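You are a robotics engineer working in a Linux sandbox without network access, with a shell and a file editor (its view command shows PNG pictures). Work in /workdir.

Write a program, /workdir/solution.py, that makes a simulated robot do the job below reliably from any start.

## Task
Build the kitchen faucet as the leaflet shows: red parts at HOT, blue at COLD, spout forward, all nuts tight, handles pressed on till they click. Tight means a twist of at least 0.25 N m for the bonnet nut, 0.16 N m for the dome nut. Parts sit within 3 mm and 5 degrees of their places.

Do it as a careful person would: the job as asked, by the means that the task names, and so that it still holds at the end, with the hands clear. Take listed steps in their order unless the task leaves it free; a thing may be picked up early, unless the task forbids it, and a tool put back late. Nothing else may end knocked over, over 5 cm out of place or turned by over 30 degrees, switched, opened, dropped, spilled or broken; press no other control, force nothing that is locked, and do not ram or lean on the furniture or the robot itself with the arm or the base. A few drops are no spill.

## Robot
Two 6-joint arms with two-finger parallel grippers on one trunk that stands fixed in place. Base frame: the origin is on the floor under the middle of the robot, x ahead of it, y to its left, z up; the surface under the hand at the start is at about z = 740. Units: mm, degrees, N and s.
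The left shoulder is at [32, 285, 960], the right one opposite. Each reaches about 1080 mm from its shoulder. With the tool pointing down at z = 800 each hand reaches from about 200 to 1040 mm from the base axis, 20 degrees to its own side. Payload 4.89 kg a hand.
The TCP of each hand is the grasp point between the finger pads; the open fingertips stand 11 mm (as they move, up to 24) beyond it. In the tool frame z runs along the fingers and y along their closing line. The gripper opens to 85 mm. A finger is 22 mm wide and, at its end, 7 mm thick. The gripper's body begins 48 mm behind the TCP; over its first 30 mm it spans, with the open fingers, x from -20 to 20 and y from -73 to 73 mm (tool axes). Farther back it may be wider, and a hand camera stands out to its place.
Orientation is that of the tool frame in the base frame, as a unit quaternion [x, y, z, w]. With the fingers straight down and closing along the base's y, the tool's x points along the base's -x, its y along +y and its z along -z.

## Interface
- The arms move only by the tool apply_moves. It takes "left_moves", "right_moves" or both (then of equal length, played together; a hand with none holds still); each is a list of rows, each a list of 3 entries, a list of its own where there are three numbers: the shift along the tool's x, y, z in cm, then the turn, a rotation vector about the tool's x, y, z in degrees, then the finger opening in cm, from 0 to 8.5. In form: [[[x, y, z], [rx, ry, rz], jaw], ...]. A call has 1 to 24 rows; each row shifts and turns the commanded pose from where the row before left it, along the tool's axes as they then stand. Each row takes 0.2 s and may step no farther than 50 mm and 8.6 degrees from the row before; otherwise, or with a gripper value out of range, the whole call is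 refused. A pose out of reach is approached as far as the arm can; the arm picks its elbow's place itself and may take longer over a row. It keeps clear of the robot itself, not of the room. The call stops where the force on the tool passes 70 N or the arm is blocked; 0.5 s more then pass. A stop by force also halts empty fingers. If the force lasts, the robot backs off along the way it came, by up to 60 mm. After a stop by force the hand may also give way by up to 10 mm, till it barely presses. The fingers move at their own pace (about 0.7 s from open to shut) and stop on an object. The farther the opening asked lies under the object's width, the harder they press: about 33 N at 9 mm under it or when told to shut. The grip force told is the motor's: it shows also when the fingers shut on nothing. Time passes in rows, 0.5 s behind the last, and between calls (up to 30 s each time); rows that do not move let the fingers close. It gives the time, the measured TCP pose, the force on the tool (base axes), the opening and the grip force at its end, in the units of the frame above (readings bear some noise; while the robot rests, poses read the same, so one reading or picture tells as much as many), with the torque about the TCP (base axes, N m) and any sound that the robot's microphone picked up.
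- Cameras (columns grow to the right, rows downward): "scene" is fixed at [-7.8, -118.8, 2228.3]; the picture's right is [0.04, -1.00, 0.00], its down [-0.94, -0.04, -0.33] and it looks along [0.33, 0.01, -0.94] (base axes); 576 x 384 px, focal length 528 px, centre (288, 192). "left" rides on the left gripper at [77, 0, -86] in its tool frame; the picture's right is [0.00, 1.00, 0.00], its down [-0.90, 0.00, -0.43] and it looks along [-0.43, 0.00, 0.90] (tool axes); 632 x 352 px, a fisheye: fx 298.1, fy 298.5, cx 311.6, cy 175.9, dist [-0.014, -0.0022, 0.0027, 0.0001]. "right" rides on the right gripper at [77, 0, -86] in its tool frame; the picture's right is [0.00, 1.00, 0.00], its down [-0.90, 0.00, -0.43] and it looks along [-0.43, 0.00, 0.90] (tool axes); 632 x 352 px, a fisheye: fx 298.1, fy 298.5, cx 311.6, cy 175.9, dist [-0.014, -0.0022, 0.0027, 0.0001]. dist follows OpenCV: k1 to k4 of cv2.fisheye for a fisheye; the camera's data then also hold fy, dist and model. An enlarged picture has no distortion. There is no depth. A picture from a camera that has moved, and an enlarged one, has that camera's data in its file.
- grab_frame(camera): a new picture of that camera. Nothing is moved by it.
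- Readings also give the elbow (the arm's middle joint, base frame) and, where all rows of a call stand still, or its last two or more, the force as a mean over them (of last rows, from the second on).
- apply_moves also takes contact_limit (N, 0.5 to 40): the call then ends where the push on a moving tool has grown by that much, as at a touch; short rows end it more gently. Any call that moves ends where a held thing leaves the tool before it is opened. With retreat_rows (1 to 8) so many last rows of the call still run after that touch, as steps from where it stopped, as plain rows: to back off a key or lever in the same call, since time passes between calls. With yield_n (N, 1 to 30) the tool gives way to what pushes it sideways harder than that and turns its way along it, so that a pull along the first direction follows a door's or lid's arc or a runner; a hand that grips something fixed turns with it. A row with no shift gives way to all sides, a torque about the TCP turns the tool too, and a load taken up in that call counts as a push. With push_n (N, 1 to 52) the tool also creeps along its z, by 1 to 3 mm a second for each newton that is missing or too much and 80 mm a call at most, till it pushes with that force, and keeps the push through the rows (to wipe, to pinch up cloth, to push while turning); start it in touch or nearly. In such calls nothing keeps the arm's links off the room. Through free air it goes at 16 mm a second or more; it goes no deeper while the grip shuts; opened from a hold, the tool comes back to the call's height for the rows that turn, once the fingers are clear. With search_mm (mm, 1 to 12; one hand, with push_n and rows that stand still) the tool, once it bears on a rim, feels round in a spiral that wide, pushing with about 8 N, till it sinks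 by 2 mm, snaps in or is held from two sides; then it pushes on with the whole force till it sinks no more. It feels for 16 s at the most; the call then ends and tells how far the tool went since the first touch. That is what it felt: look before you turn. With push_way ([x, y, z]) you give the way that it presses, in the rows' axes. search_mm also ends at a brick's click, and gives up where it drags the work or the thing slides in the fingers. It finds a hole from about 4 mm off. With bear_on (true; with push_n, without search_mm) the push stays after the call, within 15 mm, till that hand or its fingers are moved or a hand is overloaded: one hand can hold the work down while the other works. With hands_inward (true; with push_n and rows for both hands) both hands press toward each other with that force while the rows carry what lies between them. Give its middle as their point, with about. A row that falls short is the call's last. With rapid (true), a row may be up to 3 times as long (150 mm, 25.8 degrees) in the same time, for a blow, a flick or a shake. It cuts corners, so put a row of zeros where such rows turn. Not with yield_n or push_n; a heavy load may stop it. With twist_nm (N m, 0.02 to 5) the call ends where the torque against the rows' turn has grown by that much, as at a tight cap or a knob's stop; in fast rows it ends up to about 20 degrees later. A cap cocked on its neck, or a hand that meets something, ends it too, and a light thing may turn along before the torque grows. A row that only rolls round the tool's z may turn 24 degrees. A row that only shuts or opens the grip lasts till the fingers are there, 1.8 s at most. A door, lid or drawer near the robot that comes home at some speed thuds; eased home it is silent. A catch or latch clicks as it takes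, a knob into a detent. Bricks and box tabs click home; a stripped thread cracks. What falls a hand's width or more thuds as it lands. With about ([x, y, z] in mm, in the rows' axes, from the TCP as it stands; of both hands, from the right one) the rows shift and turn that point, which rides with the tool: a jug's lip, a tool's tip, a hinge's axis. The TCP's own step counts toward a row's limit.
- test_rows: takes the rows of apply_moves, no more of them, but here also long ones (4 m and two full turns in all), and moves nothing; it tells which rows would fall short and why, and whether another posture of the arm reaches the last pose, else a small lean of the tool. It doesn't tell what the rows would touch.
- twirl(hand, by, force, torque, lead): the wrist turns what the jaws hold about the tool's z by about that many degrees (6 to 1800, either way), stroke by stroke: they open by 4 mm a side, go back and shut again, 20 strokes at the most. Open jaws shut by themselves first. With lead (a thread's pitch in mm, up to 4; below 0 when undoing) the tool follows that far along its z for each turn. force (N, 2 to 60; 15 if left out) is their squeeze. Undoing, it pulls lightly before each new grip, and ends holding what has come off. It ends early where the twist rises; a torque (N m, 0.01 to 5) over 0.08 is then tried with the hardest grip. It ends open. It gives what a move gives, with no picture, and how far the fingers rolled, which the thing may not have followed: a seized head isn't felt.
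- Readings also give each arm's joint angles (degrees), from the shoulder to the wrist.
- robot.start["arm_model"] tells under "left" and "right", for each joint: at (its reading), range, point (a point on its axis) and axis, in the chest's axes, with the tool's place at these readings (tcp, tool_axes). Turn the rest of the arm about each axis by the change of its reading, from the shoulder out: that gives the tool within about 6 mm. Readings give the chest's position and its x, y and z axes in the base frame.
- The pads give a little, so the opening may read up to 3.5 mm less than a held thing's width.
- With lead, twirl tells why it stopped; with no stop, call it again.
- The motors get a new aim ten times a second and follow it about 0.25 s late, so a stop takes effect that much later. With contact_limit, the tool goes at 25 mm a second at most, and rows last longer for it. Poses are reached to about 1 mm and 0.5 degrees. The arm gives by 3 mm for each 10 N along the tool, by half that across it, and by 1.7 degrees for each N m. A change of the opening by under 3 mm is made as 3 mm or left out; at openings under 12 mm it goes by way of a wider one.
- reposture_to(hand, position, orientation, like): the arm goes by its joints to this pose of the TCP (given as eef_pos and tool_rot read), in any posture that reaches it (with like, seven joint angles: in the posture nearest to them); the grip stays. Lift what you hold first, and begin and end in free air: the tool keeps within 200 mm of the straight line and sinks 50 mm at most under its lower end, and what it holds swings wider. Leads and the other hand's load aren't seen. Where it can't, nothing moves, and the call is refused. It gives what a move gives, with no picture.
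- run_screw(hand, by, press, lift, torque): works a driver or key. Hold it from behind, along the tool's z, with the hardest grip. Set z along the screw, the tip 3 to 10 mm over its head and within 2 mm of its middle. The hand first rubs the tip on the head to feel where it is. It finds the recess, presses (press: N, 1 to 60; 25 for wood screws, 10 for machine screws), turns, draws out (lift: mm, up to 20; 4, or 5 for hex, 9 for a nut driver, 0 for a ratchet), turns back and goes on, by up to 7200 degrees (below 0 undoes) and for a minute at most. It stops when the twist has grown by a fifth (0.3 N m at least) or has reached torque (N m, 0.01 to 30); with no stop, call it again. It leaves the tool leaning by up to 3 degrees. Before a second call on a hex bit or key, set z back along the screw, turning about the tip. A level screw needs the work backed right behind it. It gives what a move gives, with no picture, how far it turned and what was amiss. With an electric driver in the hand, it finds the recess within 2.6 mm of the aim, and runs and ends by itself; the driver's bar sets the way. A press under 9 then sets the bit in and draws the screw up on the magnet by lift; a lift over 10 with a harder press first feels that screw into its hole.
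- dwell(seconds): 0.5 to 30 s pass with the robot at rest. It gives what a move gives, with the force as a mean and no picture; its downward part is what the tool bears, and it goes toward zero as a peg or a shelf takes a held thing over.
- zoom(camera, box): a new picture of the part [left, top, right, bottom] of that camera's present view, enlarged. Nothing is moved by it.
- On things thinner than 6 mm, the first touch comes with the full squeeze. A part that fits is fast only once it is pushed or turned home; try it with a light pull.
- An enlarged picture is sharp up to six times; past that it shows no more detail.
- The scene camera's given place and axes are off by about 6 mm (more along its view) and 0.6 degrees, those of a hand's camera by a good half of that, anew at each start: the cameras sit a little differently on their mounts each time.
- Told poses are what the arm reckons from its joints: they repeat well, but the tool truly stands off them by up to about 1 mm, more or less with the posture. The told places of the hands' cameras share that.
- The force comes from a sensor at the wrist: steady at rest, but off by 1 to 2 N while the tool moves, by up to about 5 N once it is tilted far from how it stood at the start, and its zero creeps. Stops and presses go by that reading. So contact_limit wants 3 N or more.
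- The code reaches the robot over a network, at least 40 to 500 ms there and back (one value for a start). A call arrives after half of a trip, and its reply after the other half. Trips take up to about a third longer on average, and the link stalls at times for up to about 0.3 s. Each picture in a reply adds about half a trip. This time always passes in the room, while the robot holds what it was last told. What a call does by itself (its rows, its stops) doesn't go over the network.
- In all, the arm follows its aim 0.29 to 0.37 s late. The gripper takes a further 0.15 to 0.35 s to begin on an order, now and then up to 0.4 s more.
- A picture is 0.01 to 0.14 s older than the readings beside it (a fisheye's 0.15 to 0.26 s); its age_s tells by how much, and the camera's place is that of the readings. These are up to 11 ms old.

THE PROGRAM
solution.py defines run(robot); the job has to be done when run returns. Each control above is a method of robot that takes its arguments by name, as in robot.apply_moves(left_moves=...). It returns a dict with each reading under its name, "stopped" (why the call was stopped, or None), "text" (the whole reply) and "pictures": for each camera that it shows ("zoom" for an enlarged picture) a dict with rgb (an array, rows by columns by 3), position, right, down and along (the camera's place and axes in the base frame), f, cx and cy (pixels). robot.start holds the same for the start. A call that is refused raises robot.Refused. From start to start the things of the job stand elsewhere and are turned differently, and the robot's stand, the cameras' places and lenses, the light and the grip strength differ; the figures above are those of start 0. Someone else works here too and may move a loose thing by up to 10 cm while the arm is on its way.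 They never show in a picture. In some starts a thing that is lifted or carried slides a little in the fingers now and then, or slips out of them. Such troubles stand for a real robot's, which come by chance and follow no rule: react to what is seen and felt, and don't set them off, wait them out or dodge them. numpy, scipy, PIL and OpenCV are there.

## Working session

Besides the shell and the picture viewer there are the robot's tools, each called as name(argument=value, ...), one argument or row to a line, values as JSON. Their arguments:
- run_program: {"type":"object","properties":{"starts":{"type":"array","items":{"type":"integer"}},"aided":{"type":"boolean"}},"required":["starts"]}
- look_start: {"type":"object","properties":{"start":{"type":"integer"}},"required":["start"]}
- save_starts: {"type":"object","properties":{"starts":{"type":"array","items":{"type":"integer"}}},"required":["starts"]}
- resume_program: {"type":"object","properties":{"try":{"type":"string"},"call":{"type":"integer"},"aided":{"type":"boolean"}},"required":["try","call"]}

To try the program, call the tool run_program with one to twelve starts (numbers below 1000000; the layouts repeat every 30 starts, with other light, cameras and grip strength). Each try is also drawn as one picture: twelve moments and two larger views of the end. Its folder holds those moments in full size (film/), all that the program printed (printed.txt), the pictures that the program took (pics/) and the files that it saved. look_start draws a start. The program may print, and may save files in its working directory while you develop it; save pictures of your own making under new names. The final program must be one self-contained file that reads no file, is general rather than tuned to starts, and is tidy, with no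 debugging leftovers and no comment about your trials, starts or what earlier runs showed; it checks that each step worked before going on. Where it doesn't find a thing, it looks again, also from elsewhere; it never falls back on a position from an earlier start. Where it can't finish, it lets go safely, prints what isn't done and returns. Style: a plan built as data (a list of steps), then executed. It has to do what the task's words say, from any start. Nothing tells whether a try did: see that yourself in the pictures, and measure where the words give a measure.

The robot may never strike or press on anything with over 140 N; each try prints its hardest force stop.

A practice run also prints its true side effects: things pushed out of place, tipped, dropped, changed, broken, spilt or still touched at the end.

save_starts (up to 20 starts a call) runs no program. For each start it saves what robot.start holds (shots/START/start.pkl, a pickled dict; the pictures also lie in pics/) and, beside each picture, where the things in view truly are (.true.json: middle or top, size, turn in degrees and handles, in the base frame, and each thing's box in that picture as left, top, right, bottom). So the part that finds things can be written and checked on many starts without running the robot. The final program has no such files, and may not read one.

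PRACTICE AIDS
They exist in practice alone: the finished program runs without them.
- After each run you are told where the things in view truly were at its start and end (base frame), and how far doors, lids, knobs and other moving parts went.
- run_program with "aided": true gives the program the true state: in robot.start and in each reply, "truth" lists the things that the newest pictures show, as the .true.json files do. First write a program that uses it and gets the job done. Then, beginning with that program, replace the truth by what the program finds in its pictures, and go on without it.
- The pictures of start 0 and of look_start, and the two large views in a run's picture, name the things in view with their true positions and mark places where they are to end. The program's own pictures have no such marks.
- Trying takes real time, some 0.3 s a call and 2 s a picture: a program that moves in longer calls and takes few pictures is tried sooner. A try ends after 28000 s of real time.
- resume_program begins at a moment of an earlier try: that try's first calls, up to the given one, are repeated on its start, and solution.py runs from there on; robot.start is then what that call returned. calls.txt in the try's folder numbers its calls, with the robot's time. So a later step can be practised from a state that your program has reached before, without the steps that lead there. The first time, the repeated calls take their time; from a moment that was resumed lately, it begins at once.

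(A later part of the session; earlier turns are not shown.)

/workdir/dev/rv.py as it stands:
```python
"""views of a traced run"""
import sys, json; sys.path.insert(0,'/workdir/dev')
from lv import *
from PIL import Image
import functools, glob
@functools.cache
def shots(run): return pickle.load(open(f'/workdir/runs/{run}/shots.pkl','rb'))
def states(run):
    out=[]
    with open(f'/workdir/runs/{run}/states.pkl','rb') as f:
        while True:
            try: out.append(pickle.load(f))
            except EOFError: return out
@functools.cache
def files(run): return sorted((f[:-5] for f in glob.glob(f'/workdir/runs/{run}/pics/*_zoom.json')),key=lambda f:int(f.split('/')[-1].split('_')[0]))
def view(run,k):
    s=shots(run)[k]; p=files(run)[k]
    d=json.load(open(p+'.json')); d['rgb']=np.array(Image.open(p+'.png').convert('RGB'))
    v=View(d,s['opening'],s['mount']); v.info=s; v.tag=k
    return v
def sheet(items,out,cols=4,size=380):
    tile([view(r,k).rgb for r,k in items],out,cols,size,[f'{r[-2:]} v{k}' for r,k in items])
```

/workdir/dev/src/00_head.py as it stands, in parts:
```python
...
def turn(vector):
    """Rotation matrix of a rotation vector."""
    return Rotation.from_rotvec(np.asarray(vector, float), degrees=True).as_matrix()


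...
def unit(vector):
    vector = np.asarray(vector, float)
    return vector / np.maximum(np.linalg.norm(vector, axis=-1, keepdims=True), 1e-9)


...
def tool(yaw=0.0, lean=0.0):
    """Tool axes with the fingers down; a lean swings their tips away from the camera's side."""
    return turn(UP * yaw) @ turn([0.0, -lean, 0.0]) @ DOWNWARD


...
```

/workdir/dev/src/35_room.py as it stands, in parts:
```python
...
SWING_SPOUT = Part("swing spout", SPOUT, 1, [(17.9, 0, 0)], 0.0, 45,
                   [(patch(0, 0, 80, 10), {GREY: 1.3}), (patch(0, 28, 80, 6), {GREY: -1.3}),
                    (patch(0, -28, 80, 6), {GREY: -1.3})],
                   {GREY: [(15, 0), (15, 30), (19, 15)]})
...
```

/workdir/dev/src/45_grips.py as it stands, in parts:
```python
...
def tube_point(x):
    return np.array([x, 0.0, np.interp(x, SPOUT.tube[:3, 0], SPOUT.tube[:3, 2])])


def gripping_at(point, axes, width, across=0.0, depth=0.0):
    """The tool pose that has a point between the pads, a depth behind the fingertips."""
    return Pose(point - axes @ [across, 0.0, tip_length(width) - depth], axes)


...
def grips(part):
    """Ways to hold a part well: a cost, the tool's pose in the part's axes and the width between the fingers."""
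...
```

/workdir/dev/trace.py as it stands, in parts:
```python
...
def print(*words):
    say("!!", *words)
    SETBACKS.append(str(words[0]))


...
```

```bash
cd /workdir; for s in 54 27 28 29; do echo "== $s"; grep -n -i "setback" runs/034_start$s/log.txt | head -20; done; cat dev/lg.sh; sed -n 1,60p runs/034_start54/log.txt | cut -c1-200
```

```text
== 54
== 27
== 28
== 29
#!/bin/bash
# lg.sh RUN FROM_CALL TO_CALL
grep -v 'test:\|sits?\|   fit\|fixture' /workdir/runs/$1/log.txt | awk -v a=$2 -v b=$3 'match($0,/ c[0-9]+\]/){c=substr($0,RSTART+2,RLENGTH-3)+0; if(c>=a&&c<=b)print}' | sed -E 's/chart .*\| /chart /; s/^\[[0-9]+s /[/; s/\. +/ /g; s/ +/ /g' | cut -c1-${4:-150}
[0s c0] == look over the table
[61s c38]   chart body[532. 112.]0.97 board[322. 108.]0.75 rest[ 536. -286.]0.73 leaflet[698.  30.]0.98 | swing_spout[ 518. -383.]0.72 hot_handle[ 298. -266.]1.10 cold_handle[300. 318.]1.20 bonnet_nut
[61s c38] == calibrate the left camera
[120s c63]   mount [-689. -331.  193.   -8.   18.    2.] from 9 
[120s c63] == calibrate the right camera
[171s c88]   mount [ 441.   65. -318.   -5.   27.    8.] from 9 
[171s c88] == chart the table
[171s c88]   chart body[536. 110.]1.05 board[326. 106.]0.85 rest[ 528. -284.]0.78 leaflet[698.  36.]1.06 | swing_spout[ 512. -382.]0.73 hot_handle[ 292. -266.]1.13 cold_handle[306. 316.]1.20 bonnet_nu
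[171s c88] == mount the seat washer at HOT
[197s c96]    fit [389.8 269.6 740. ] tilt 0.0 m 0.95 v30,31 
[197s c96]   inspect [389.8 269.6 740. ] tilt 0.0 m 0.95 true [389.0, 269.0, 743.0] tilt 0 
[201s c99]    last [389.7 269.7 740. ] tilt 0.0 m 0.93 moved 0.1 v32 
[206s c100]   straddle left [389.7 269.7 740. ] tilt 0.0 m 0.95 tool [390.3 269.6 765.6] yaw -15 tilt 0 jaw 33 v32 
[209s c102]   grasp open 17.2 held [ 0.6  0.6 25.6] m 0.86 slant 0 able ['left', 'right'] 
[216s c107]    fixture [532.3 210.6 790. ] tilt 0.0 m 0.98 moved 0.6 v34 
[216s c107]   seat [532.3 210.6 790. ] yaw -28 v34 
[220s c109]    watch [532.1 210.9 817.5] tilt 0.1 m 0.72 held [ 0.5  0.6 25.6] v35 
[225s c112]    watch [532.2 210.8 812.6] tilt 0.1 m 0.71 held [ 0.6  0.6 25.6] v36 
[225s c112]   lower ok [532.2 210.8 812.6] 
[236s c120]    fixture [532.3 210.7 790. ] tilt 0.0 m 0.96 moved 0.1 v37,38 
[236s c120]   sits True true [532.0, 210.0, 797.0] tilt 0 
[236s c120] == mount the seat washer at COLD
[295s c157]   chart body[536. 110.]1.05 board[326. 106.]0.84 rest[ 528. -286.]0.79 leaflet[698.  34.]1.05 | swing_spout[ 511. -383.]0.72 hot_handle[ 292. -266.]1.15 cold_handle[306. 316.]1.20 bonnet_n
[318s c164]    fit [532.6 210.7 793.5] tilt 0.0 m 0.57 v51,52 
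[318s c164]   inspect [532.6 210.7 793.5] tilt 0.0 m 0.00 true [532.0, 210.0, 797.0] tilt 0 (cpu 15)
[340s c170]    fit [529.1 101.  785.7] tilt 0.0 m 0.00 v53,54 
[340s c170]   inspect [529.1 101.  785.7] tilt 0.0 m 0.00 true [532.0, 210.0, 797.0] tilt 0 (cpu 13)
[360s c176]    fit [546.    8.2 796.6] tilt 0.0 m 0.00 v55,56 
[360s c176]   inspect [546.    8.2 796.6] tilt 0.0 m 0.00 true [532.0, 210.0, 797.0] tilt 0 (cpu 14)
[433s c213]   chart body[538. 110.]1.07 board[328. 104.]0.84 rest[ 530. -284.]0.81 leaflet[698.  34.]1.09 | swing_spout[ 520. -381.]0.75 hot_handle[ 292. -264.]1.16 cold_handle[306. 316.]1.20 bonnet_n
[450s c219]    fit [321.9  65.1 752.9] tilt 0.0 m 0.00 v69,70 
[450s c219]   inspect [321.9  65.1 752.9] tilt 0.0 m 0.00 true [328.0, -95.0, 758.0] tilt 0 
[462s c225]    fit [321.8  65.6 753.1] tilt 0.0 m 0.00 v71,72 
[462s c225]   inspect [321.8  65.6 753.1] tilt 0.0 m 0.00 true [328.0, -95.0, 758.0] tilt 0 
[477s c231]    fit [326.3  70.3 756.1] tilt 0.0 m 0.00 v73,74 
[477s c231]   inspect [326.3  70.3 756.1] tilt 0.0 m 0.00 true [328.0, -95.0, 758.0] tilt 0 
[491s c237]    fit [346.9 -91.1 740.8] tilt 0.0 m 0.13 v75,76 
[491s c237]   inspect [335.9 -91.1 750.7] tilt 80.4 m 0.28 true [328.0, -95.0, 758.0] tilt 0 
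[504s c243]    fit [346.8 -91.1 741.4] tilt 0.0 m 0.10 v77,78 
[504s c243]   inspect [346.8 -91.1 741.4] tilt 0.0 m 0.10 true [328.0, -95.0, 758.0] tilt 0 
[518s c249]    fit [346.9 -91.  740.8] tilt 0.0 m 0.09 v79,80 
[518s c249]   inspect [328.5 -94.8 755. ] tilt 0.0 m 0.97 true [328.0, -95.0, 758.0] tilt 0 
[528s c252]    last [328.1 -94.8 755. ] tilt 0.0 m 0.98 moved 0.3 v81 
[532s c253]   straddle right [328.4 -94.8 754.8] tilt 0.0 m 0.97 tool [328.4 -94.6 780.6] yaw -30 tilt 0 jaw 33 v81 
[535s c255]   grasp open 17.6 held [-0.5  0.4 25.9] m 0.78 slant 0 able ['left', 'right'] (cpu 101)
[543s c260]    fixture [540.9  10.2 790. ] tilt 0.0 m 1.00 moved 2.3 v83 
[543s c260]   seat [540.9  10.2 790. ] yaw -28 v83 
[546s c262]    watch [540.   10.4 817.4] tilt 0.1 m 0.90 held [ 0.   0.5 25.9] v84 
[550s c265]    watch [540.9  10.4 812.4] tilt 0.1 m 0.77 held [-0.3  0.2 25.9] v85 
[550s c265]   lower ok [540.9  10.4 812.4] 
[562s c273]    fixture [541.   10.4 790. ] tilt 0.0 m 0.99 moved 0.2 v86,87 
[562s c273]   sits True true [541.0, 10.0, 797.0] tilt 0 
[562s c273] == mount the hot cartridge at HOT
[571s c279]    fit [ 556.4 -121.2  739.4] tilt 0.0 m 0.83 v88,89 
[571s c279]   inspect [ 556.4 -121.2  739.4] tilt 0.0 m 0.83 true [556.0, -121.0, 763.0] tilt 0 (cpu 8)
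[584s c282]    last [ 555.9 -121.2  739.4] tilt 0.0 m 0.92 moved 0.5 v90 
[588s c283]   straddle right [ 556.4 -121.2  739.4] tilt 0.0 m 0.73 tool [ 557.1 -121.4  783.7] yaw -60 tilt 0 jaw 28 v90 
[591s c285]   grasp open 14.0 held [ 0.6  0.4 44.4] m 0.97 slant 0 able ['left', 'right'] (cpu 10)
[600s c290]    fixture [531.8 210.  790. ] tilt 0.0 m 0.99 moved 1.0 v92 
[600s c290]   seat [531.8 210.  790. ] yaw -28 v92 
```

```bash
cd /workdir; for s in 54 27 28 29; do echo "== $s"; grep -n '!!\|\*\*' runs/034_start$s/log.txt | cut -c1-220| head -20; done; grep -n "setback" dev/trace.py | head
```

```text
== 54
86:[713s c350] !! mount the bonnet nut at HOT: the bonnet nut slipped out of the left hand
239:[1717s c768] !! mount the swing spout at POST: the swing spout is not gripped straight
312:[2317s c1020] !! The faucet is built.
== 27
39:[246s c162] !! mount the hot cartridge at HOT: the hot cartridge is no longer where it was seen
78:[448s c294] !! mount the bonnet nut at HOT: the bonnet nut slipped out of the right hand
112:[719s c415] !! mount the bonnet nut at COLD: the bonnet nut slipped out of the right hand
160:[1025s c569] !! mount the valve cover at COLD: the valve cover slipped out of the right hand
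247:[1405s c834] !! mount the slip ring at POST: the slip ring does not sit right
312:[1804s c1044] !! The faucet is built.
== 28
13:[151s c97] !! mount the seat washer at HOT: the seat washer is no longer where it was seen
38:[282s c198] !! mount the seat washer at COLD: the seat washer slipped out of the right hand
267:[1417s c816] !! The faucet is built.
== 29
66:[357s c227] !! mount the bonnet nut at HOT: the fingers do not hold the bonnet nut
270:[1429s c772] !! The faucet is built.
165:    _print(f"{len(SETBACKS) - 1} setbacks; {SETBACKS[-1][:60] if SETBACKS else ''}; real {time.time() - began:.0f} cpu {time.process_time():.0f} MB {resource.getrusage(0).ru_maxrss >> 10}")
```

```bash
cd /workdir; dev/lg.sh 034_start54 640 930 170
```

```text
[c647] sits True true [540.0, 11.0, 846.0] tilt 0 
[c647] == press the cold handle at COLD
[c656] last [541.3 11.3 832.8] tilt 0.0 m 0.85 moved 0.2 v197 
[c657] straddle left [541.2 11.4 832.9] tilt 0.0 m 0.79 tool [541.4 11.4 885.2] yaw -45 tilt 0 jaw 0 v197 
[c659] heard: snap
[c666] sits True true [540.0, 11.0, 845.0] tilt 0 
[c666] == mount the slip ring at POST
[c672] inspect [329.3 70.3 754.4] tilt 0.0 m 0.90 true [328.0, 70.0, 757.0] tilt 0 
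[c675] last [329.2 70.4 754.4] tilt 0.0 m 0.92 moved 0.1 v202 
[c676] straddle left [329.2 70.3 754.4] tilt 0.0 m 0.90 tool [329.5 70.3 776.9] yaw -75 tilt 0 jaw 50 v202 
[c678] grasp open 35.1 held [-0.1 1.2 22.7] m 0.77 slant 0 able ['left', 'right'] 
[c683] seat [536.9 110.8 790 ] yaw -57 v204 
[c685] watch [537.1 110.5 840.5] tilt 0.2 m 0.76 held [-0.3 1 22.7] v205 
[c688] watch [537.2 110.7 792 ] tilt 0.2 m 0.86 held [-0 1.1 22.7] v206 
[c688] lower ok [537.2 110.7 792 ] 
[c696] sits True true [536.0, 110.0, 792.0] tilt 0 
[c696] == clear the way for the spout
[c696] == mount the swing spout at POST
[c703] inspect [ 509.8 -383.9 760.5] tilt 94.6 m 0.99 true [535.0, -300.0, 762.0] tilt 97 (cpu 11)
[c706] last [ 508.9 -383.8 760.5] tilt 94.6 m 1.15 moved 0.9 v211 
[c707] straddle right [ 509 -383.8 762.1] tilt 96.7 m 1.03 tool [ 529.6 -349.1 775.4] yaw 98 tilt 35 jaw 32 v211 
[c709] grasp open 17.9 held [31.9 11.7 23.8] m 0.51 slant 62 able ['left', 'right'] (cpu 16)
[c714] set down [ 378.7 -441.2 759 ] tilt 90.2 m 0.51 tool tilt 28 yaw 20 
[c720] inspect [ 378.2 -439.5 756.2] tilt 90.7 m 0.97 true [466.0, -444.0, 755.0] tilt 90 (cpu 11)
[c723] last [ 378.4 -439.1 756.2] tilt 90.7 m 1.09 moved 0.5 v215 
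[c725] straddle right [ 378.3 -439.9 758.8] tilt 92.1 m 1.00 tool [ 419.2 -446.8 774.4] yaw 22 tilt 21 jaw 32 v215 
[c727] grasp open 17.9 held [32.6 13.2 25.3] m 0.62 slant 71 able ['left', 'right'] (cpu 13)
[c732] set down [ 327.1 -439.9 758.5] tilt 89.9 m 0.62 tool tilt 19 yaw 20 
[c738] inspect [ 327.3 -439.5 756.7] tilt 90.8 m 0.92 true [415.0, -446.0, 755.0] tilt 90 (cpu 11)
[c741] last [ 327.4 -440.2 756.7] tilt 90.8 m 1.09 moved 0.8 v219 
[c743] straddle right [ 326.9 -439.5 758 ] tilt 92.0 m 0.94 tool [ 365.9 -444 769.1] yaw 20 tilt 12 jaw 32 v219 
[c745] grasp open 17.9 held [33.1 12.6 17.5] m 0.65 slant 81 able ['left', 'right'] (cpu 13)
[c750] set down [ 313.9 -438.2 757.9] tilt 89.7 m 0.65 tool tilt 9 yaw 20 
[c756] inspect [ 314.1 -437.6 758.2] tilt 91.9 m 0.96 true [402.0, -441.0, 755.0] tilt 90 (cpu 11)
[c760] last [ 313.3 -438.5 758.2] tilt 91.9 m 1.03 moved 1.2 v223 
[c761] straddle right [ 314.2 -437.9 759.1] tilt 92.0 m 0.98 tool [ 354.3 -441.1 772.1] yaw -158 tilt 15 jaw 32 v223 
[c763] grasp open 17.9 held [-37.7 -12.7 23.2] m 0.02 slant 80 able ['left', 'right'] (cpu 13)
[c768] set down [ 323.3 -455 757.6] tilt 90.2 m 0.02 tool tilt 10 yaw -160 
[c768] !! mount the swing spout at POST: the swing spout is not gripped straight
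[c813] chart swing_spout[ 332 -456.]0.71 slip_ring[324 140.]1.00 dome_nut[440 462.]0.98 
[c826] inspect [543.8 104.4 766.8] tilt 18.5 m 0.28 true [416.0, -457.0, 755.0] tilt 90 (cpu 11)
[c826] sits False true [416.0, -457.0, 755.0] tilt 90 (cpu 12)
[c833] inspect [ 328.6 -453.3 755.6] tilt 89.2 m 1.01 true [416.0, -457.0, 755.0] tilt 90 (cpu 11)
[c836] last [ 328.7 -452.3 755.6] tilt 89.2 m 0.79 moved 1.0 v243 
[c837] straddle right [ 328.8 -453.2 757.7] tilt 90.4 m 1.05 tool [ 403.4 -461.8 771.7] yaw -4 tilt 28 jaw 25 v243 
[c839] grasp open 17.9 held [75.3 -3.9 12.8] m 0.76 slant 66 able ['left', 'right'] (cpu 12)
[c845] set down [ 334.9 -467.8 745.3] tilt 22.6 m 0.76 tool tilt 44 yaw 0 
[c851] inspect [ 333 -463.8 742 ] tilt 11.7 m 1.00 true [416.0, -450.0, 766.0] tilt 12 (cpu 11)
[c854] last [ 332.6 -463.7 742 ] tilt 11.7 m 1.23 moved 0.4 v247 
[c857] straddle right [ 332.8 -463.8 741.6] tilt 11.5 m 1.06 tool [ 398.8 -452.4 768 ] yaw 10 tilt 12 jaw 32 v247 
[c859] grasp open 17.9 held [60 0.8 39.6] m 0.93 slant 1 able ['left', 'right'] (cpu 11)
[c865] seat [536.3 110 790 ] yaw -178 v249 
[c867] watch [537.4 111.1 840.7] tilt 1.0 m 0.99 held [60.4 -0.1 39.4] v250 
[c869] watch [536.7 110.5 841.5] tilt 0.0 m 1.00 held [60.5 -0.1 39.6] v251 
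[c872] watch [536.5 110.5 792.9] tilt 0.5 m 0.99 held [60.5 -0.7 39.7] v252 
[c872] lower ok [536.5 110.5 792.9] 
[c880] sits True true [456.0, 108.0, 829.0] tilt 3 
[c880] == mount the slip ring at POST
[c886] inspect [323.7 140 754.5] tilt 0.0 m 0.91 true [323.0, 140.0, 757.0] tilt 0 
[c891] last [324.3 140.2 754.5] tilt 0.0 m 0.87 moved 0.6 v257 
[c892] straddle left [323.7 140 754.6] tilt 0.0 m 0.78 tool [322 147.1 777.7] yaw -75 tilt 0 jaw 50 v257 
[c894] grasp open 35.1 held [-7.6 0.9 23.2] m 0.85 slant 0 able ['left', 'right'] 
[c899] seat [536.9 110.5 790 ] yaw -73 v259 
[c901] watch [537.5 110.9 841.1] tilt 0.1 m 0.81 held [-7.1 1 23.2] v260 
[c904] watch [536.6 110.2 825.6] tilt 0.1 m 0.86 held [-7.7 0.8 23.2] v261 
[c904] lower ok [536.6 110.2 825.6] 
[c912] sits True true [536.0, 110.0, 827.0] tilt 3 
[c912] == mount the dome nut at POST
[c918] inspect [438.7 462.9 739.5] tilt 0.0 m 0.93 true [438.0, 462.0, 751.0] tilt 0 
[c921] last [438.8 463.1 739.5] tilt 0.0 m 0.85 moved 0.2 v266 
[c922] straddle left [438.7 463 739.4] tilt 0.0 m 0.91 tool [438.6 462.7 766.5] yaw -45 tilt 0 jaw 50 v266 
[c924] grasp open 34.7 held [ 0 1.2 27.1] m 0.75 slant 0 able ['left', 'right'] 
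[c929] seat [537 110.5 790 ] yaw -88 v268 
```

```bash
cd /workdir; dev/lg.sh 034_start27 790 900 170; echo; dev/lg.sh 034_start29 205 300 170
```

```text
[c796] sits True true [550.0, -53.0, 845.0] tilt 0 
[c796] == mount the slip ring at POST
[c802] inspect [334.6 -34.4 754.3] tilt 0.0 m 0.87 true [335.0, -33.0, 757.0] tilt 0 
[c805] last [334.8 -34.7 754.3] tilt 0.0 m 0.89 moved 0.3 v230 
[c808] straddle left [334.6 -34.4 754.4] tilt 0.0 m 0.83 tool [334.7 -34.4 777.2] yaw -90 tilt 0 jaw 50 v230 
[c810] grasp open 36.1 held [ 0.2 0.2 23 ] m 0.78 slant 0 able ['left', 'right'] 
[c815] seat [564.5 45.1 790 ] yaw -68 v232 
[c817] watch [564.6 45.1 840.4] tilt 0.3 m 0.84 held [ 0.2 -0.3 23 ] v233 
[c820] watch [564.1 45.2 791.6] tilt 0.3 m 0.85 held [ 0.4 -0.3 23 ] v234 
[c820] lower ok [564.1 45.2 791.6] 
[c834] inspect [563.9 44.9 789.3] tilt 0.0 m 0.72 true [564.0, 46.0, 792.0] tilt 0 
[c834] sits False true [564.0, 46.0, 792.0] tilt 0 (cpu 8)
[c834] !! mount the slip ring at POST: the slip ring does not sit right
[c876] chart swing_spout[ 469 -556.]0.68 slip_ring[ 334 -104.]1.00 dome_nut[398 186.]0.98 
[c882] sits True true [564.0, 46.0, 792.0] tilt 0 
[c882] == clear the way for the spout
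[c882] == mount the swing spout at POST
[c888] inspect [ 462.9 -552.8 743.2] tilt 12.0 m 1.03 true [519.0, -490.0, 766.0] tilt 12 (cpu 12)
[c892] last [ 462.7 -551.9 743.2] tilt 12.0 m 1.15 moved 0.9 v255 
[c893] straddle right [ 463 -552.6 743.5] tilt 11.8 m 1.05 tool [ 507.5 -503.7 771.1] yaw 51 tilt 12 jaw 32 v255 
[c895] grasp open 18.0 held [59.6 0.4 39.5] m 0.79 slant 1 able ['left', 'right'] (cpu 17)

[c206] watch [ 490.7 -173.2 800.1] tilt 0.2 m 0.86 held [-0.2 -0.3 43.8] v63 
[c206] lower ok [ 490.7 -173.2 800.1] 
[c214] sits True true [490.0, -173.0, 823.0] tilt 0 
[c214] == mount the bonnet nut at HOT
[c221] inspect [439.1 240 739.5] tilt 0.0 m 0.82 true [440.0, 240.0, 747.0] tilt 0 (cpu 10)
[c224] last [438.9 240 739.5] tilt 0.0 m 0.84 moved 0.2 v68 
[c225] straddle left [439.1 240 739.4] tilt 0.0 m 0.80 tool [439.3 240.2 765.9] yaw -60 tilt 0 jaw 53 v68 
[c227] !! mount the bonnet nut at HOT: the fingers do not hold the bonnet nut
[c271] chart swing_spout[ 436 -581.]0.66 hot_handle[ 232 -272.]1.11 cold_handle[284 258.]1.18 bonnet_nut[ 340 -322.]0.98 bonnet_nut[362 214.]0.97 slip_ring[ 324 -150.]1.0
[c283] inspect [467.2 26.2 828.3] tilt 97.8 m 0.22 true [362.0, 215.0, 747.0] tilt 0 (cpu 11)
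[c283] sits False true [362.0, 215.0, 747.0] tilt 0 (cpu 12)
[c290] inspect [361.8 214.8 739.2] tilt 0.0 m 0.80 true [362.0, 215.0, 747.0] tilt 0 (cpu 9)
[c293] last [361.7 214.9 739.2] tilt 0.0 m 0.85 moved 0.1 v87 
[c296] straddle left [361.8 214.8 739.1] tilt 0.0 m 0.79 tool [362.2 214.8 766.5] yaw -15 tilt 0 jaw 53 v87 
[c298] grasp open 37.5 held [ 0.5 -0.2 27.4] m 0.85 slant 0 able ['left', 'right'] (cpu 10)
```

```bash
cd /workdir; cat dev/mock.py; cat dev/t_sp5.py | head -60; cat dev/src/10_hand.py
```

```text
"""a room and hands rebuilt from a traced run, for trying the planner offline"""
import sys; sys.path.insert(0,'/workdir/dev')
from rv import *
ORDER=[s[2] for s in PLAN if s[1] is Job.mount]
PARTS={p.name:p for p in TURNED_PARTS+(SWING_SPOUT,)}
class Bot:
    start=pickle.load(open('/workdir/shots/0/start.pkl','rb'))
    class Refused(Exception): pass
def job_at(run,step):
    S=states(run); st=S[step]; job=Job(Bot()); room=job.room
    room.furniture={k:Pose(*p) for k,p in st['furniture'].items()}; room.seats=dict(st['seats'])
    room.ground,room.inset=Terrain(S[4]['ground']),Terrain(S[4]['inset'])
    room.loose=[Thing(PARTS[n],Pose(p,a)) for n,p,a in st['loose'] if n]
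    room.mounted=[s[2] for s in PLAN[:step] if s[1] is Job.mount]
    for h in job.hands: h.place=PARKING*[1,h.side,1]; h.axes=tool(); h.aim=h.pose
    return job
"""t_sp5.py PART PARTS: chart and close fit of the spout against the truth and the logged fit"""
import sys,re,time,os; sys.path.insert(0,'/workdir/dev')
from t_ch import *
cases=[]
for d in sorted(glob.glob('/workdir/runs/02[4-9]_*/pics')):
    run=d.split('/')[-2]; step=-1; last=None; seen=set()
    for l in open(f'/workdir/runs/{run}/log.txt').read().split('\n'):
        if '] == ' in l: step+=1
        c=re.match(r'\[\d+s c(\d+)',l)
        if '  chart ' in l and 3<=step<=20: last=(int(c[1]),step)
        m=re.search(r'inspect .* tilt ([\d.]+) m ([\d.]+) true \[([^\]]*)\] tilt (\d+)',l)
        if m and step==20 and float(m[2])>0.55 and m[3] not in seen and last:
            seen.add(m[3]); cases.append((run,*last,int(c[1]),np.array(eval(m[3])),int(m[4]),float(m[1]),float(m[2]))); last=None
for run,call,step,c2,true,tilt,t0,m0 in cases[int(sys.argv[1])::int(sys.argv[2])]:
    if step==3:
        views=[view(run,k) for k in range(12)]; m=states(run)[4]['mounts']
        for v in views: v.mount_at(m[v.info['hand']=='right'])
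        C=Chart(views)
    else: C=survey_at(run,call)[1]
    R=job_at(run,max(step,4)).room; R.read_furniture(C); g=R.find_spout(C)
    k=[i for i,s in enumerate(shots(run)) if s['call']<=c2][-2]
    V=[view(run,k+i) for i in (0,1)]
    p=fit_pose(SWING_SPOUT,g,V)
    print(run[-3:],f'{c2:4} m{p.match:.2f}/{m0:.2f}',(p.apply(SPOUT.middle)-true).round().astype(int),f'{p.tilt:.0f}/{t0:.0f}/{tilt}',flush=True)


# ---------------------------------------------------------------- pictures

CAMERA_PLACE = np.array([76.7, 0.0, -86.1])
CAMERA_AXES = turn([0.0, -25.5, 0.0]) @ np.array([[0.0, -1.0, 0.0], [1.0, 0.0, 0.0], [0.0, 0.0, 1.0]])


def sample(image, pixels):
    pixels = pixels.astype(np.float32)
    return cv2.remap(image, pixels[..., 0], pixels[..., 1], cv2.INTER_LINEAR, borderMode=cv2.BORDER_REPLICATE)


class View:
    """An enlarged picture of a hand camera, with the hand's pose and opening.

    screens: things that are known to stand in the picture and hide what lies behind them.
    """

    def __init__(self, picture, opening, mount):
        self.rgb = np.asarray(picture["rgb"])
        self.focal = picture["f"]
        self.middle = np.array([picture["cx"], picture["cy"]]) - 0.5
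        u, _, v = np.linalg.svd(np.array([picture[key] for key in ("right", "down", "along")]).T)
        self.tool_axes = u @ v @ CAMERA_AXES.T
        self.tool_place = np.array(picture["position"]) - self.tool_axes @ CAMERA_PLACE
        self.opening, self.screens = opening, []
        self.mount_at(mount)

    def smoothed(self, sigma):
        """The picture's square root, which evens out light and shade, blurred by about sigma; and the grain left."""
        return self.blurred(round(2 * np.log2(max(sigma, 0.9))))

    @functools.lru_cache(12)
    def blurred(self, level):
        image = cv2.GaussianBlur(np.sqrt(self.rgb + np.float32(10)), (0, 0), 2 ** (level / 2))
        return image, float(np.median(np.linalg.norm(np.gradient(image[::5], axis=1), axis=-1)))

    def mount_at(self, mount):
        """Places the camera on the tool, given its shift and turn from the drawing."""
        self.place = self.tool_place + self.tool_axes @ (CAMERA_PLACE + mount[:3])
        self.axes = self.tool_axes @ turn(mount[3:]) @ CAMERA_AXES

    def project(self, points):
        local = (points - self.place) @ self.axes
        return self.middle + self.focal * local[..., :2] / np.maximum(local[..., 2:], 1e-3)

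    def on_level(self, pixels, z):
        """Where the rays through the pixels meet the height z."""
        flat = (np.asarray(pixels, float) - self.middle) / self.focal
        rays = np.concatenate([flat, np.ones_like(flat[..., :1])], -1) @ self.axes.T
        return self.place + rays * (z - self.place[2]) / rays[..., 2:]


# ---------------------------------------------------------------- hands

def tip_length(opening):
    """How far the fingertips stand beyond the TCP."""
    return float(np.interp(opening, [10, 20, 30, 40, 50, 60, 70, 85],
                           [24.6, 24.4, 23.8, 22.8, 21.2, 19.2, 16.5, 11.1]))


class Hand:
    """One arm with its gripper and camera.

    aim: the pose that it was last told, about which the joints' steps scatter the tool.
    held: the pose of its load in the tool's axes; span: the load's width between the fingers.
    """

    def __init__(self, robot, name):
        self.robot, self.name = robot, name
        self.side = 1.0 if name == "left" else -1.0
        self.lens = robot.start["pictures"][name]
        self.base = np.add(robot.start["chest position"], robot.start["arm_model"][name]["point"][0])
        self.mount = np.zeros(6)
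        self.jaw = 85.0
        self.load = self.held = self.span = None
        self.clicks = 0
        self.read(robot.start)

    def read(self, reply):
        self.place = np.array(reply[self.name + "_eef_pos"], float)
        self.axes = Rotation.from_quat(reply[self.name + "_tool_rot"]).as_matrix()
        self.opening, self.squeeze = reply[self.name + "_opening"], reply[self.name + "_grasp_force"]
        self.clicks += "snap" in reply["text"]
        self.aim = self.pose
        return reply

    def expect(self, aim, travel=0.0):
        """Takes a pose for the aim; the readings count the more against it, the longer the way was."""
        shift, spin = self.place - aim.place, turn_of(aim.axes.T @ self.axes)
        if np.linalg.norm(shift) < 2.5 and np.linalg.norm(spin) < 0.6:
            self.aim = Pose(aim.place + min(0.25 + travel / 150, 1.0) * shift, aim.axes @ turn(0.25 * spin))

    @property
    def pose(self):
        return Pose(self.place, self.axes)

    @property
    def load_pose(self):
        return self.pose.carrying(self.held)

    @property
    def gripping(self):
        return self.opening > self.jaw + 1.0 and self.squeeze > 2.0

    def wrist(self, places, axes):
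        """For tool poses: the wrist's first joint, the way to it from the last one, and the axes of the arm's plane."""
        lasts = places - 242.0 * axes[..., 2]
        aside = self.side * np.degrees(np.arcsin(np.minimum(134 / gap(lasts, self.base), 1)))
        planes = turn(np.multiply.outer(heading(lasts - self.base) + aside, UP))
        backs = unit(np.cross(planes[..., 1], axes[..., 2]))
        return lasts + 100.0 * backs, backs, planes

    def twist(self, places, axes):
        """How far the wrist's last joint stands from the middle of its range."""
        return heading(np.einsum("...i,...ij->...j", self.wrist(places, axes)[1], axes))

    def strain(self, places, axes):
        """A cost that rises toward the arm's limits and the other shoulder; above 20 it probably can't get there."""
        wrists, _, planes = self.wrist(places, axes)
        ahead, above = np.sum((wrists - self.base) * planes[..., 0], -1), wrists[..., 2] - self.base[2]
        spares = [(ahead - np.interp(above, [40, 140], [150, 70])) / 25, (806 - np.hypot(ahead, above)) / 50,
                  (169 - np.abs(self.twist(places, axes))) / 25,
                  (gap(places - 142.0 * axes[..., 2], [147, -317 * self.side]) - 135) / 60]
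        return sum(2 * ramp(spare, 1, 0) + 25 * (spare < 0) - 10 * np.minimum(spare, 0) for spare in spares)

    def between(self, start, end, places, shares):
        """Tool axes on the way between two poses, such that the wrist stays within its range."""
        def bearing(points):
            return heading(self.wrist(points, DOWNWARD)[2][..., 0])

        twists = np.array([self.twist(pose.place, pose.axes) for pose in (start, end)])
        twists += wrap([yaw_of(pose.axes) - bearing(pose.place) for pose in (start, end)] - twists)
        upright = [turn(-UP * yaw_of(pose.axes)) @ pose.axes for pose in (start, end)]
        tilt = turn_of(upright[0].T @ upright[1])
        yaws = bearing(places) + np.interp(shares, [0, 1], twists)
        return turn(yaws[:, None] * UP) @ upright[0] @ turn(shares[:, None] * tilt)

    def rows(self, stops, stride, swivel=8.0):
        """Rows that lead straight from each pose of stops to the next."""
        rows, last = [], self.aim
        for stop in stops:
            shift, spin = stop.place - last.place, turn_of(last.axes.T @ stop.axes)
            count = int(np.ceil(max(np.linalg.norm(shift) / stride, np.linalg.norm(spin) / swivel, 0.5)))
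            for k in range(count):
                axes = last.axes @ turn(spin * k / count)
                rows.append([(shift @ axes / count / 10).tolist(), (spin / count).tolist(), self.jaw / 10])
            last = stop
        return rows

    def reaches(self, route, stops):
        """Whether the arm can follow a route and then go through some further poses."""
        sparse = route[:-1:len(route) // 14 + 1] + route[-1:] + stops
        try:
            reply = self.robot.test_rows(**{self.name + "_moves": self.rows(sparse, 1000.0, 170.0)})
        except self.robot.Refused:
            return False
        return "fall short" not in reply["text"]

    def play(self, rows, **options):
        for first in range(0, len(rows), 24):
            reply = self.read(self.robot.apply_moves(**{self.name + "_moves": rows[first:first + 24]}, **options))
            if self.load and not self.gripping:
                raise Setback(f"the {self.load.name} slipped out of the {self.name} hand")
            if reply["stopped"]:
                break
        return reply

    def still(self, count):
        return [[[0, 0, 0], [0, 0, 0], self.jaw / 10]] * count

    def follow(self, stops, stride=45.0, leeway=6.0):
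        """Moves through free air and comes to rest at the last pose."""
        travel = np.linalg.norm(stops[-1].place - self.place)
        reply = self.play(self.rows(stops, stride) + self.still(2))
        if reply["stopped"]:
            raise Setback(f"the {self.name} hand was stopped: {reply['stopped']}")
        if np.linalg.norm(self.place - stops[-1].place) > leeway:
            raise Setback(f"the {self.name} hand fell short")
        self.expect(stops[-1], travel)

    def shift(self, vector):
        self.follow([Pose(self.aim.place + vector, self.aim.axes)], 15.0, leeway=25.0)

    def feel(self, vector, limit=4.0):
        """Moves slowly till a touch; tells whether there was one."""
        start, way = self.aim, unit(vector)
        touched = self.play(self.rows([Pose(start.place + vector, start.axes)], 3.0), contact_limit=limit)["stopped"]
        self.expect(Pose(start.place + (way * (way @ (self.place - start.place)) if touched else vector), start.axes))
        return bool(touched)

    def set_jaw(self, opening):
        aim, self.jaw = self.aim, float(np.clip(opening, 0.0, 85.0))
        self.play(self.still(1))
        self.expect(aim)

    def look(self, point, radius):
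        """An enlarged picture that shows about that radius round a point."""
        axes = self.axes @ turn(self.mount[3:]) @ CAMERA_AXES
        local = (point - self.place - self.axes @ (CAMERA_PLACE + self.mount[:3])) @ axes
        off_axis = np.arctan2(np.hypot(*local[:2]), local[2])
        middle = np.array([self.lens["cx"], self.lens["cy"]]) + self.lens["f"] * off_axis * unit(local[:2])
        half = max(self.lens["f"] * np.arctan(radius / np.linalg.norm(local)), 52.0)
        size = np.array(self.lens["rgb"].shape[1::-1])
        half = np.minimum(half, size / 2)
        middle = np.clip(middle, half, size - half)
        box = [int(round(edge)) for edge in (*(middle - half), *(middle + half))]
        return View(self.robot.zoom(camera=self.name, box=box)["pictures"]["zoom"], self.opening, self.mount)
```

```bash
cd /workdir; cat dev/t_lie.py | head -70; python3 - <<'E'
import sys; sys.path.insert(0,'/workdir/dev')
from mock import *
G=grips(SWING_SPOUT); print(len(G))
import collections
# list grips by roll
rows=[]
width=SWING_SPOUT.width
for x, roll, spin, lean, depth in itertools.product((32, 60, 70, 85, 100, 115), (50,60,70,80), (0, 180),(0, -15, 15, -30, 30), (8, 5, 3)):
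    axes = turn(unit(tube_point(x + 1) - tube_point(x)) * roll) @ tool(spin, lean)
    grip = gripping_at(tube_point(x), axes, width, depth=depth)
    for c,g,w in G:
        if np.allclose(g.place,grip.place) and np.allclose(g.axes,grip.axes):
            st=c-(abs(x - 60) / 12 + abs(roll) / 8 + abs(lean) / 10 + (8 - depth) / 3)
            rows.append((round(c,1),x,roll,spin,lean,depth,round(st,1)))
for r in sorted(rows)[:60]: print(r)
E
```

```text
"""close looks at turned parts that are not upright, from traced runs"""
import sys,re,glob,time; sys.path.insert(0,'/workdir/dev')
from mock import *
from pairs import records
np.set_printoptions(precision=1,suppress=True,linewidth=200)
def cases(runs):
    out=[]
    for run in runs:
        titles=[s['title'] for s in states(run)]; S=shots(run); seen={}
        for r in records(run):
            if r['kind']!='inspect' or r['true'] is None or 'spout' in r['title'] or not r['title'].startswith('mount'): continue
            part=[p for p in TURNED_PARTS if p.name in r['title']][0]
            point=S[r['views'][0]]['point']
            if gap(point,r['true'])>40 or (r['true_tilt']<4 and (r['match']>0.55)) or part.reversible and r['true_tilt']>176 and r['match']>0.55: continue
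            if gap(point,states(run)[-1]['seats']['HOT'])<2 or gap(point,states(run)[-1]['seats']['COLD'])<2 or gap(point,states(run)[-1]['seats']['POST'])<2: continue
            key=(part.name,tuple(r['true'])); seen[key]=seen.get(key,0)+1
            if seen[key]>2: continue
            step=[k for k,t in enumerate(titles) if t==r['title']][r['nth']]
            out.append(dict(r,part=part,point=point,step=step))
    return out
def solve(c,reach=None):
    j=job_at(c['run'],c['step']); views=[view(c['run'],k) for k in c['views']]
    for v in views: v.screens=j.room.fixtures_near(c['point'])
    j.close_views=lambda *a: views
    guess=Pose(c['point']-c['part'].shape.middle)
    return j.inspect(c['part'],guess,*([reach] if reach else []))[0]
if __name__=='__main__':
    runs=sorted(r.split('/')[-1] for r in glob.glob('/workdir/runs/02[4-9]_*')+glob.glob('/workdir/runs/03*') if glob.glob(r+'/pics/*zoom.png') and glob.glob(r+'/shots.pkl') and len(states(r.split('/')[-1]))>4)
    C=cases(runs); k,n=int(sys.argv[1]),int(sys.argv[2]); bad=0; T=time.process_time()
    for i,c in list(enumerate(C))[k::n]:
        p=solve(c,float(sys.argv[3]) if len(sys.argv)>3 else None); mid=p.apply(c['part'].shape.middle)
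        ok=p.sure and np.linalg.norm(mid-c['true'])<4 and (abs(p.tilt-c['true_tilt'])<6 or c['part'].reversible and abs(180-p.tilt-c['true_tilt'])<6)
        bad+=not ok
        if not ok or p.match<0.65: print(i,c['run'],c['views'],c['part'].name,'off',round(float(gap(c['point'],c['true']))),'z',c['true'][2],'tilt',c['true_tilt'],'->',f"{p.match:.2f} d {np.linalg.norm(mid-c['true']):.0f} tilt {p.tilt:.0f}",'ok' if ok else 'BAD',flush=True)
    print(bad,'bad of',len(C[k::n]),'cpu',round(time.process_time()-T))
4177
(np.float64(9.3), 85, 50, 180, 0, 5, np.float64(0.0))
(np.float64(9.3), 85, 50, 180, 0, 8, np.float64(1.0))
(np.float64(9.6), 100, 50, 180, 0, 8, np.float64(0.0))
(np.float64(9.8), 70, 50, 0, 0, 3, np.float64(1.0))
(np.float64(9.8), 70, 50, 180, 0, 3, np.float64(1.0))
(np.float64(10.0), 85, 50, 180, 0, 3, np.float64(0.0))
(np.float64(10.1), 70, 50, 0, 0, 5, np.float64(2.0))
(np.float64(10.1), 70, 50, 180, 0, 5, np.float64(2.0))
(np.float64(10.6), 100, 50, 180, 0, 5, np.float64(0.0))
(np.float64(11.1), 100, 50, 180, 15, 8, np.float64(0.0))
(np.float64(11.2), 100, 50, 180, 0, 3, np.float64(0.0))
(np.float64(11.5), 85, 50, 0, -15, 3, np.float64(0.0))
(np.float64(11.5), 85, 50, 180, 15, 3, np.float64(0.0))
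(np.float64(11.6), 70, 50, 0, 15, 5, np.float64(2.0))
(np.float64(11.6), 85, 60, 180, 0, 8, np.float64(2.0))
(np.float64(11.8), 85, 50, 0, -15, 5, np.float64(1.0))
(np.float64(11.8), 85, 50, 0, -15, 8, np.float64(2.0))
(np.float64(11.8), 85, 50, 180, 15, 5, np.float64(1.0))
(np.float64(11.8), 85, 50, 180, 15, 8, np.float64(2.0))
(np.float64(11.8), 115, 50, 180, 0, 5, np.float64(0.0))
(np.float64(11.9), 60, 50, 0, 0, 3, np.float64(4.0))
(np.float64(11.9), 60, 50, 180, 0, 3, np.float64(4.0))
(np.float64(12.1), 100, 50, 180, 15, 5, np.float64(0.0))
(np.float64(12.2), 70, 50, 0, 15, 3, np.float64(2.0))
(np.float64(12.4), 85, 60, 180, 0, 5, np.float64(1.8))
(np.float64(12.4), 115, 50, 180, 15, 8, np.float64(0.0))
(np.float64(12.5), 115, 50, 180, 0, 3, np.float64(0.0))
(np.float64(12.8), 100, 50, 180, 15, 3, np.float64(0.0))
(np.float64(13.1), 85, 60, 180, 0, 3, np.float64(1.8))
(np.float64(13.3), 70, 60, 0, 0, 5, np.float64(4.0))
(np.float64(13.3), 70, 60, 180, 0, 5, np.float64(4.0))
(np.float64(13.4), 60, 50, 0, 15, 3, np.float64(4.0))
(np.float64(13.4), 60, 50, 180, -15, 3, np.float64(4.0))
(np.float64(13.4), 115, 50, 180, 15, 5, np.float64(0.0))
(np.float64(13.5), 100, 60, 180, 0, 8, np.float64(2.7))
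(np.float64(13.6), 70, 50, 0, -15, 5, np.float64(4.0))
(np.float64(13.6), 70, 50, 180, 15, 5, np.float64(4.0))
(np.float64(14.0), 70, 60, 0, 0, 3, np.float64(4.0))
(np.float64(14.0), 70, 60, 180, 0, 3, np.float64(4.0))
(np.float64(14.0), 115, 50, 180, 15, 3, np.float64(0.0))
(np.float64(14.1), 70, 50, 0, 0, 8, np.float64(7.0))
(np.float64(14.1), 70, 50, 180, 0, 8, np.float64(7.0))
(np.float64(14.1), 85, 60, 0, -15, 5, np.float64(2.1))
(np.float64(14.1), 85, 60, 180, 15, 5, np.float64(2.1))
(np.float64(14.2), 60, 50, 0, 0, 5, np.float64(7.0))
(np.float64(14.2), 60, 50, 180, 0, 5, np.float64(7.0))
(np.float64(14.2), 70, 50, 0, -15, 3, np.float64(4.0))
(np.float64(14.2), 70, 50, 180, 15, 3, np.float64(4.0))
(np.float64(14.5), 100, 60, 180, 0, 5, np.float64(2.7))
(np.float64(14.7), 85, 50, 0, -30, 5, np.float64(2.4))
(np.float64(14.7), 85, 50, 180, 30, 5, np.float64(2.4))
(np.float64(14.8), 85, 60, 0, -15, 3, np.float64(2.1))
(np.float64(14.8), 85, 60, 180, 15, 3, np.float64(2.1))
(np.float64(14.8), 100, 50, 0, -30, 8, np.float64(2.2))
(np.float64(14.8), 100, 50, 180, 30, 8, np.float64(2.2))
(np.float64(14.8), 115, 60, 180, 0, 8, np.float64(2.7))
(np.float64(15.1), 70, 50, 0, 30, 5, np.float64(4.0))
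(np.float64(15.1), 85, 60, 0, -15, 8, np.float64(4.0))
(np.float64(15.1), 85, 60, 180, 15, 8, np.float64(4.0))
(np.float64(15.2), 85, 50, 0, -30, 3, np.float64(2.2))
```

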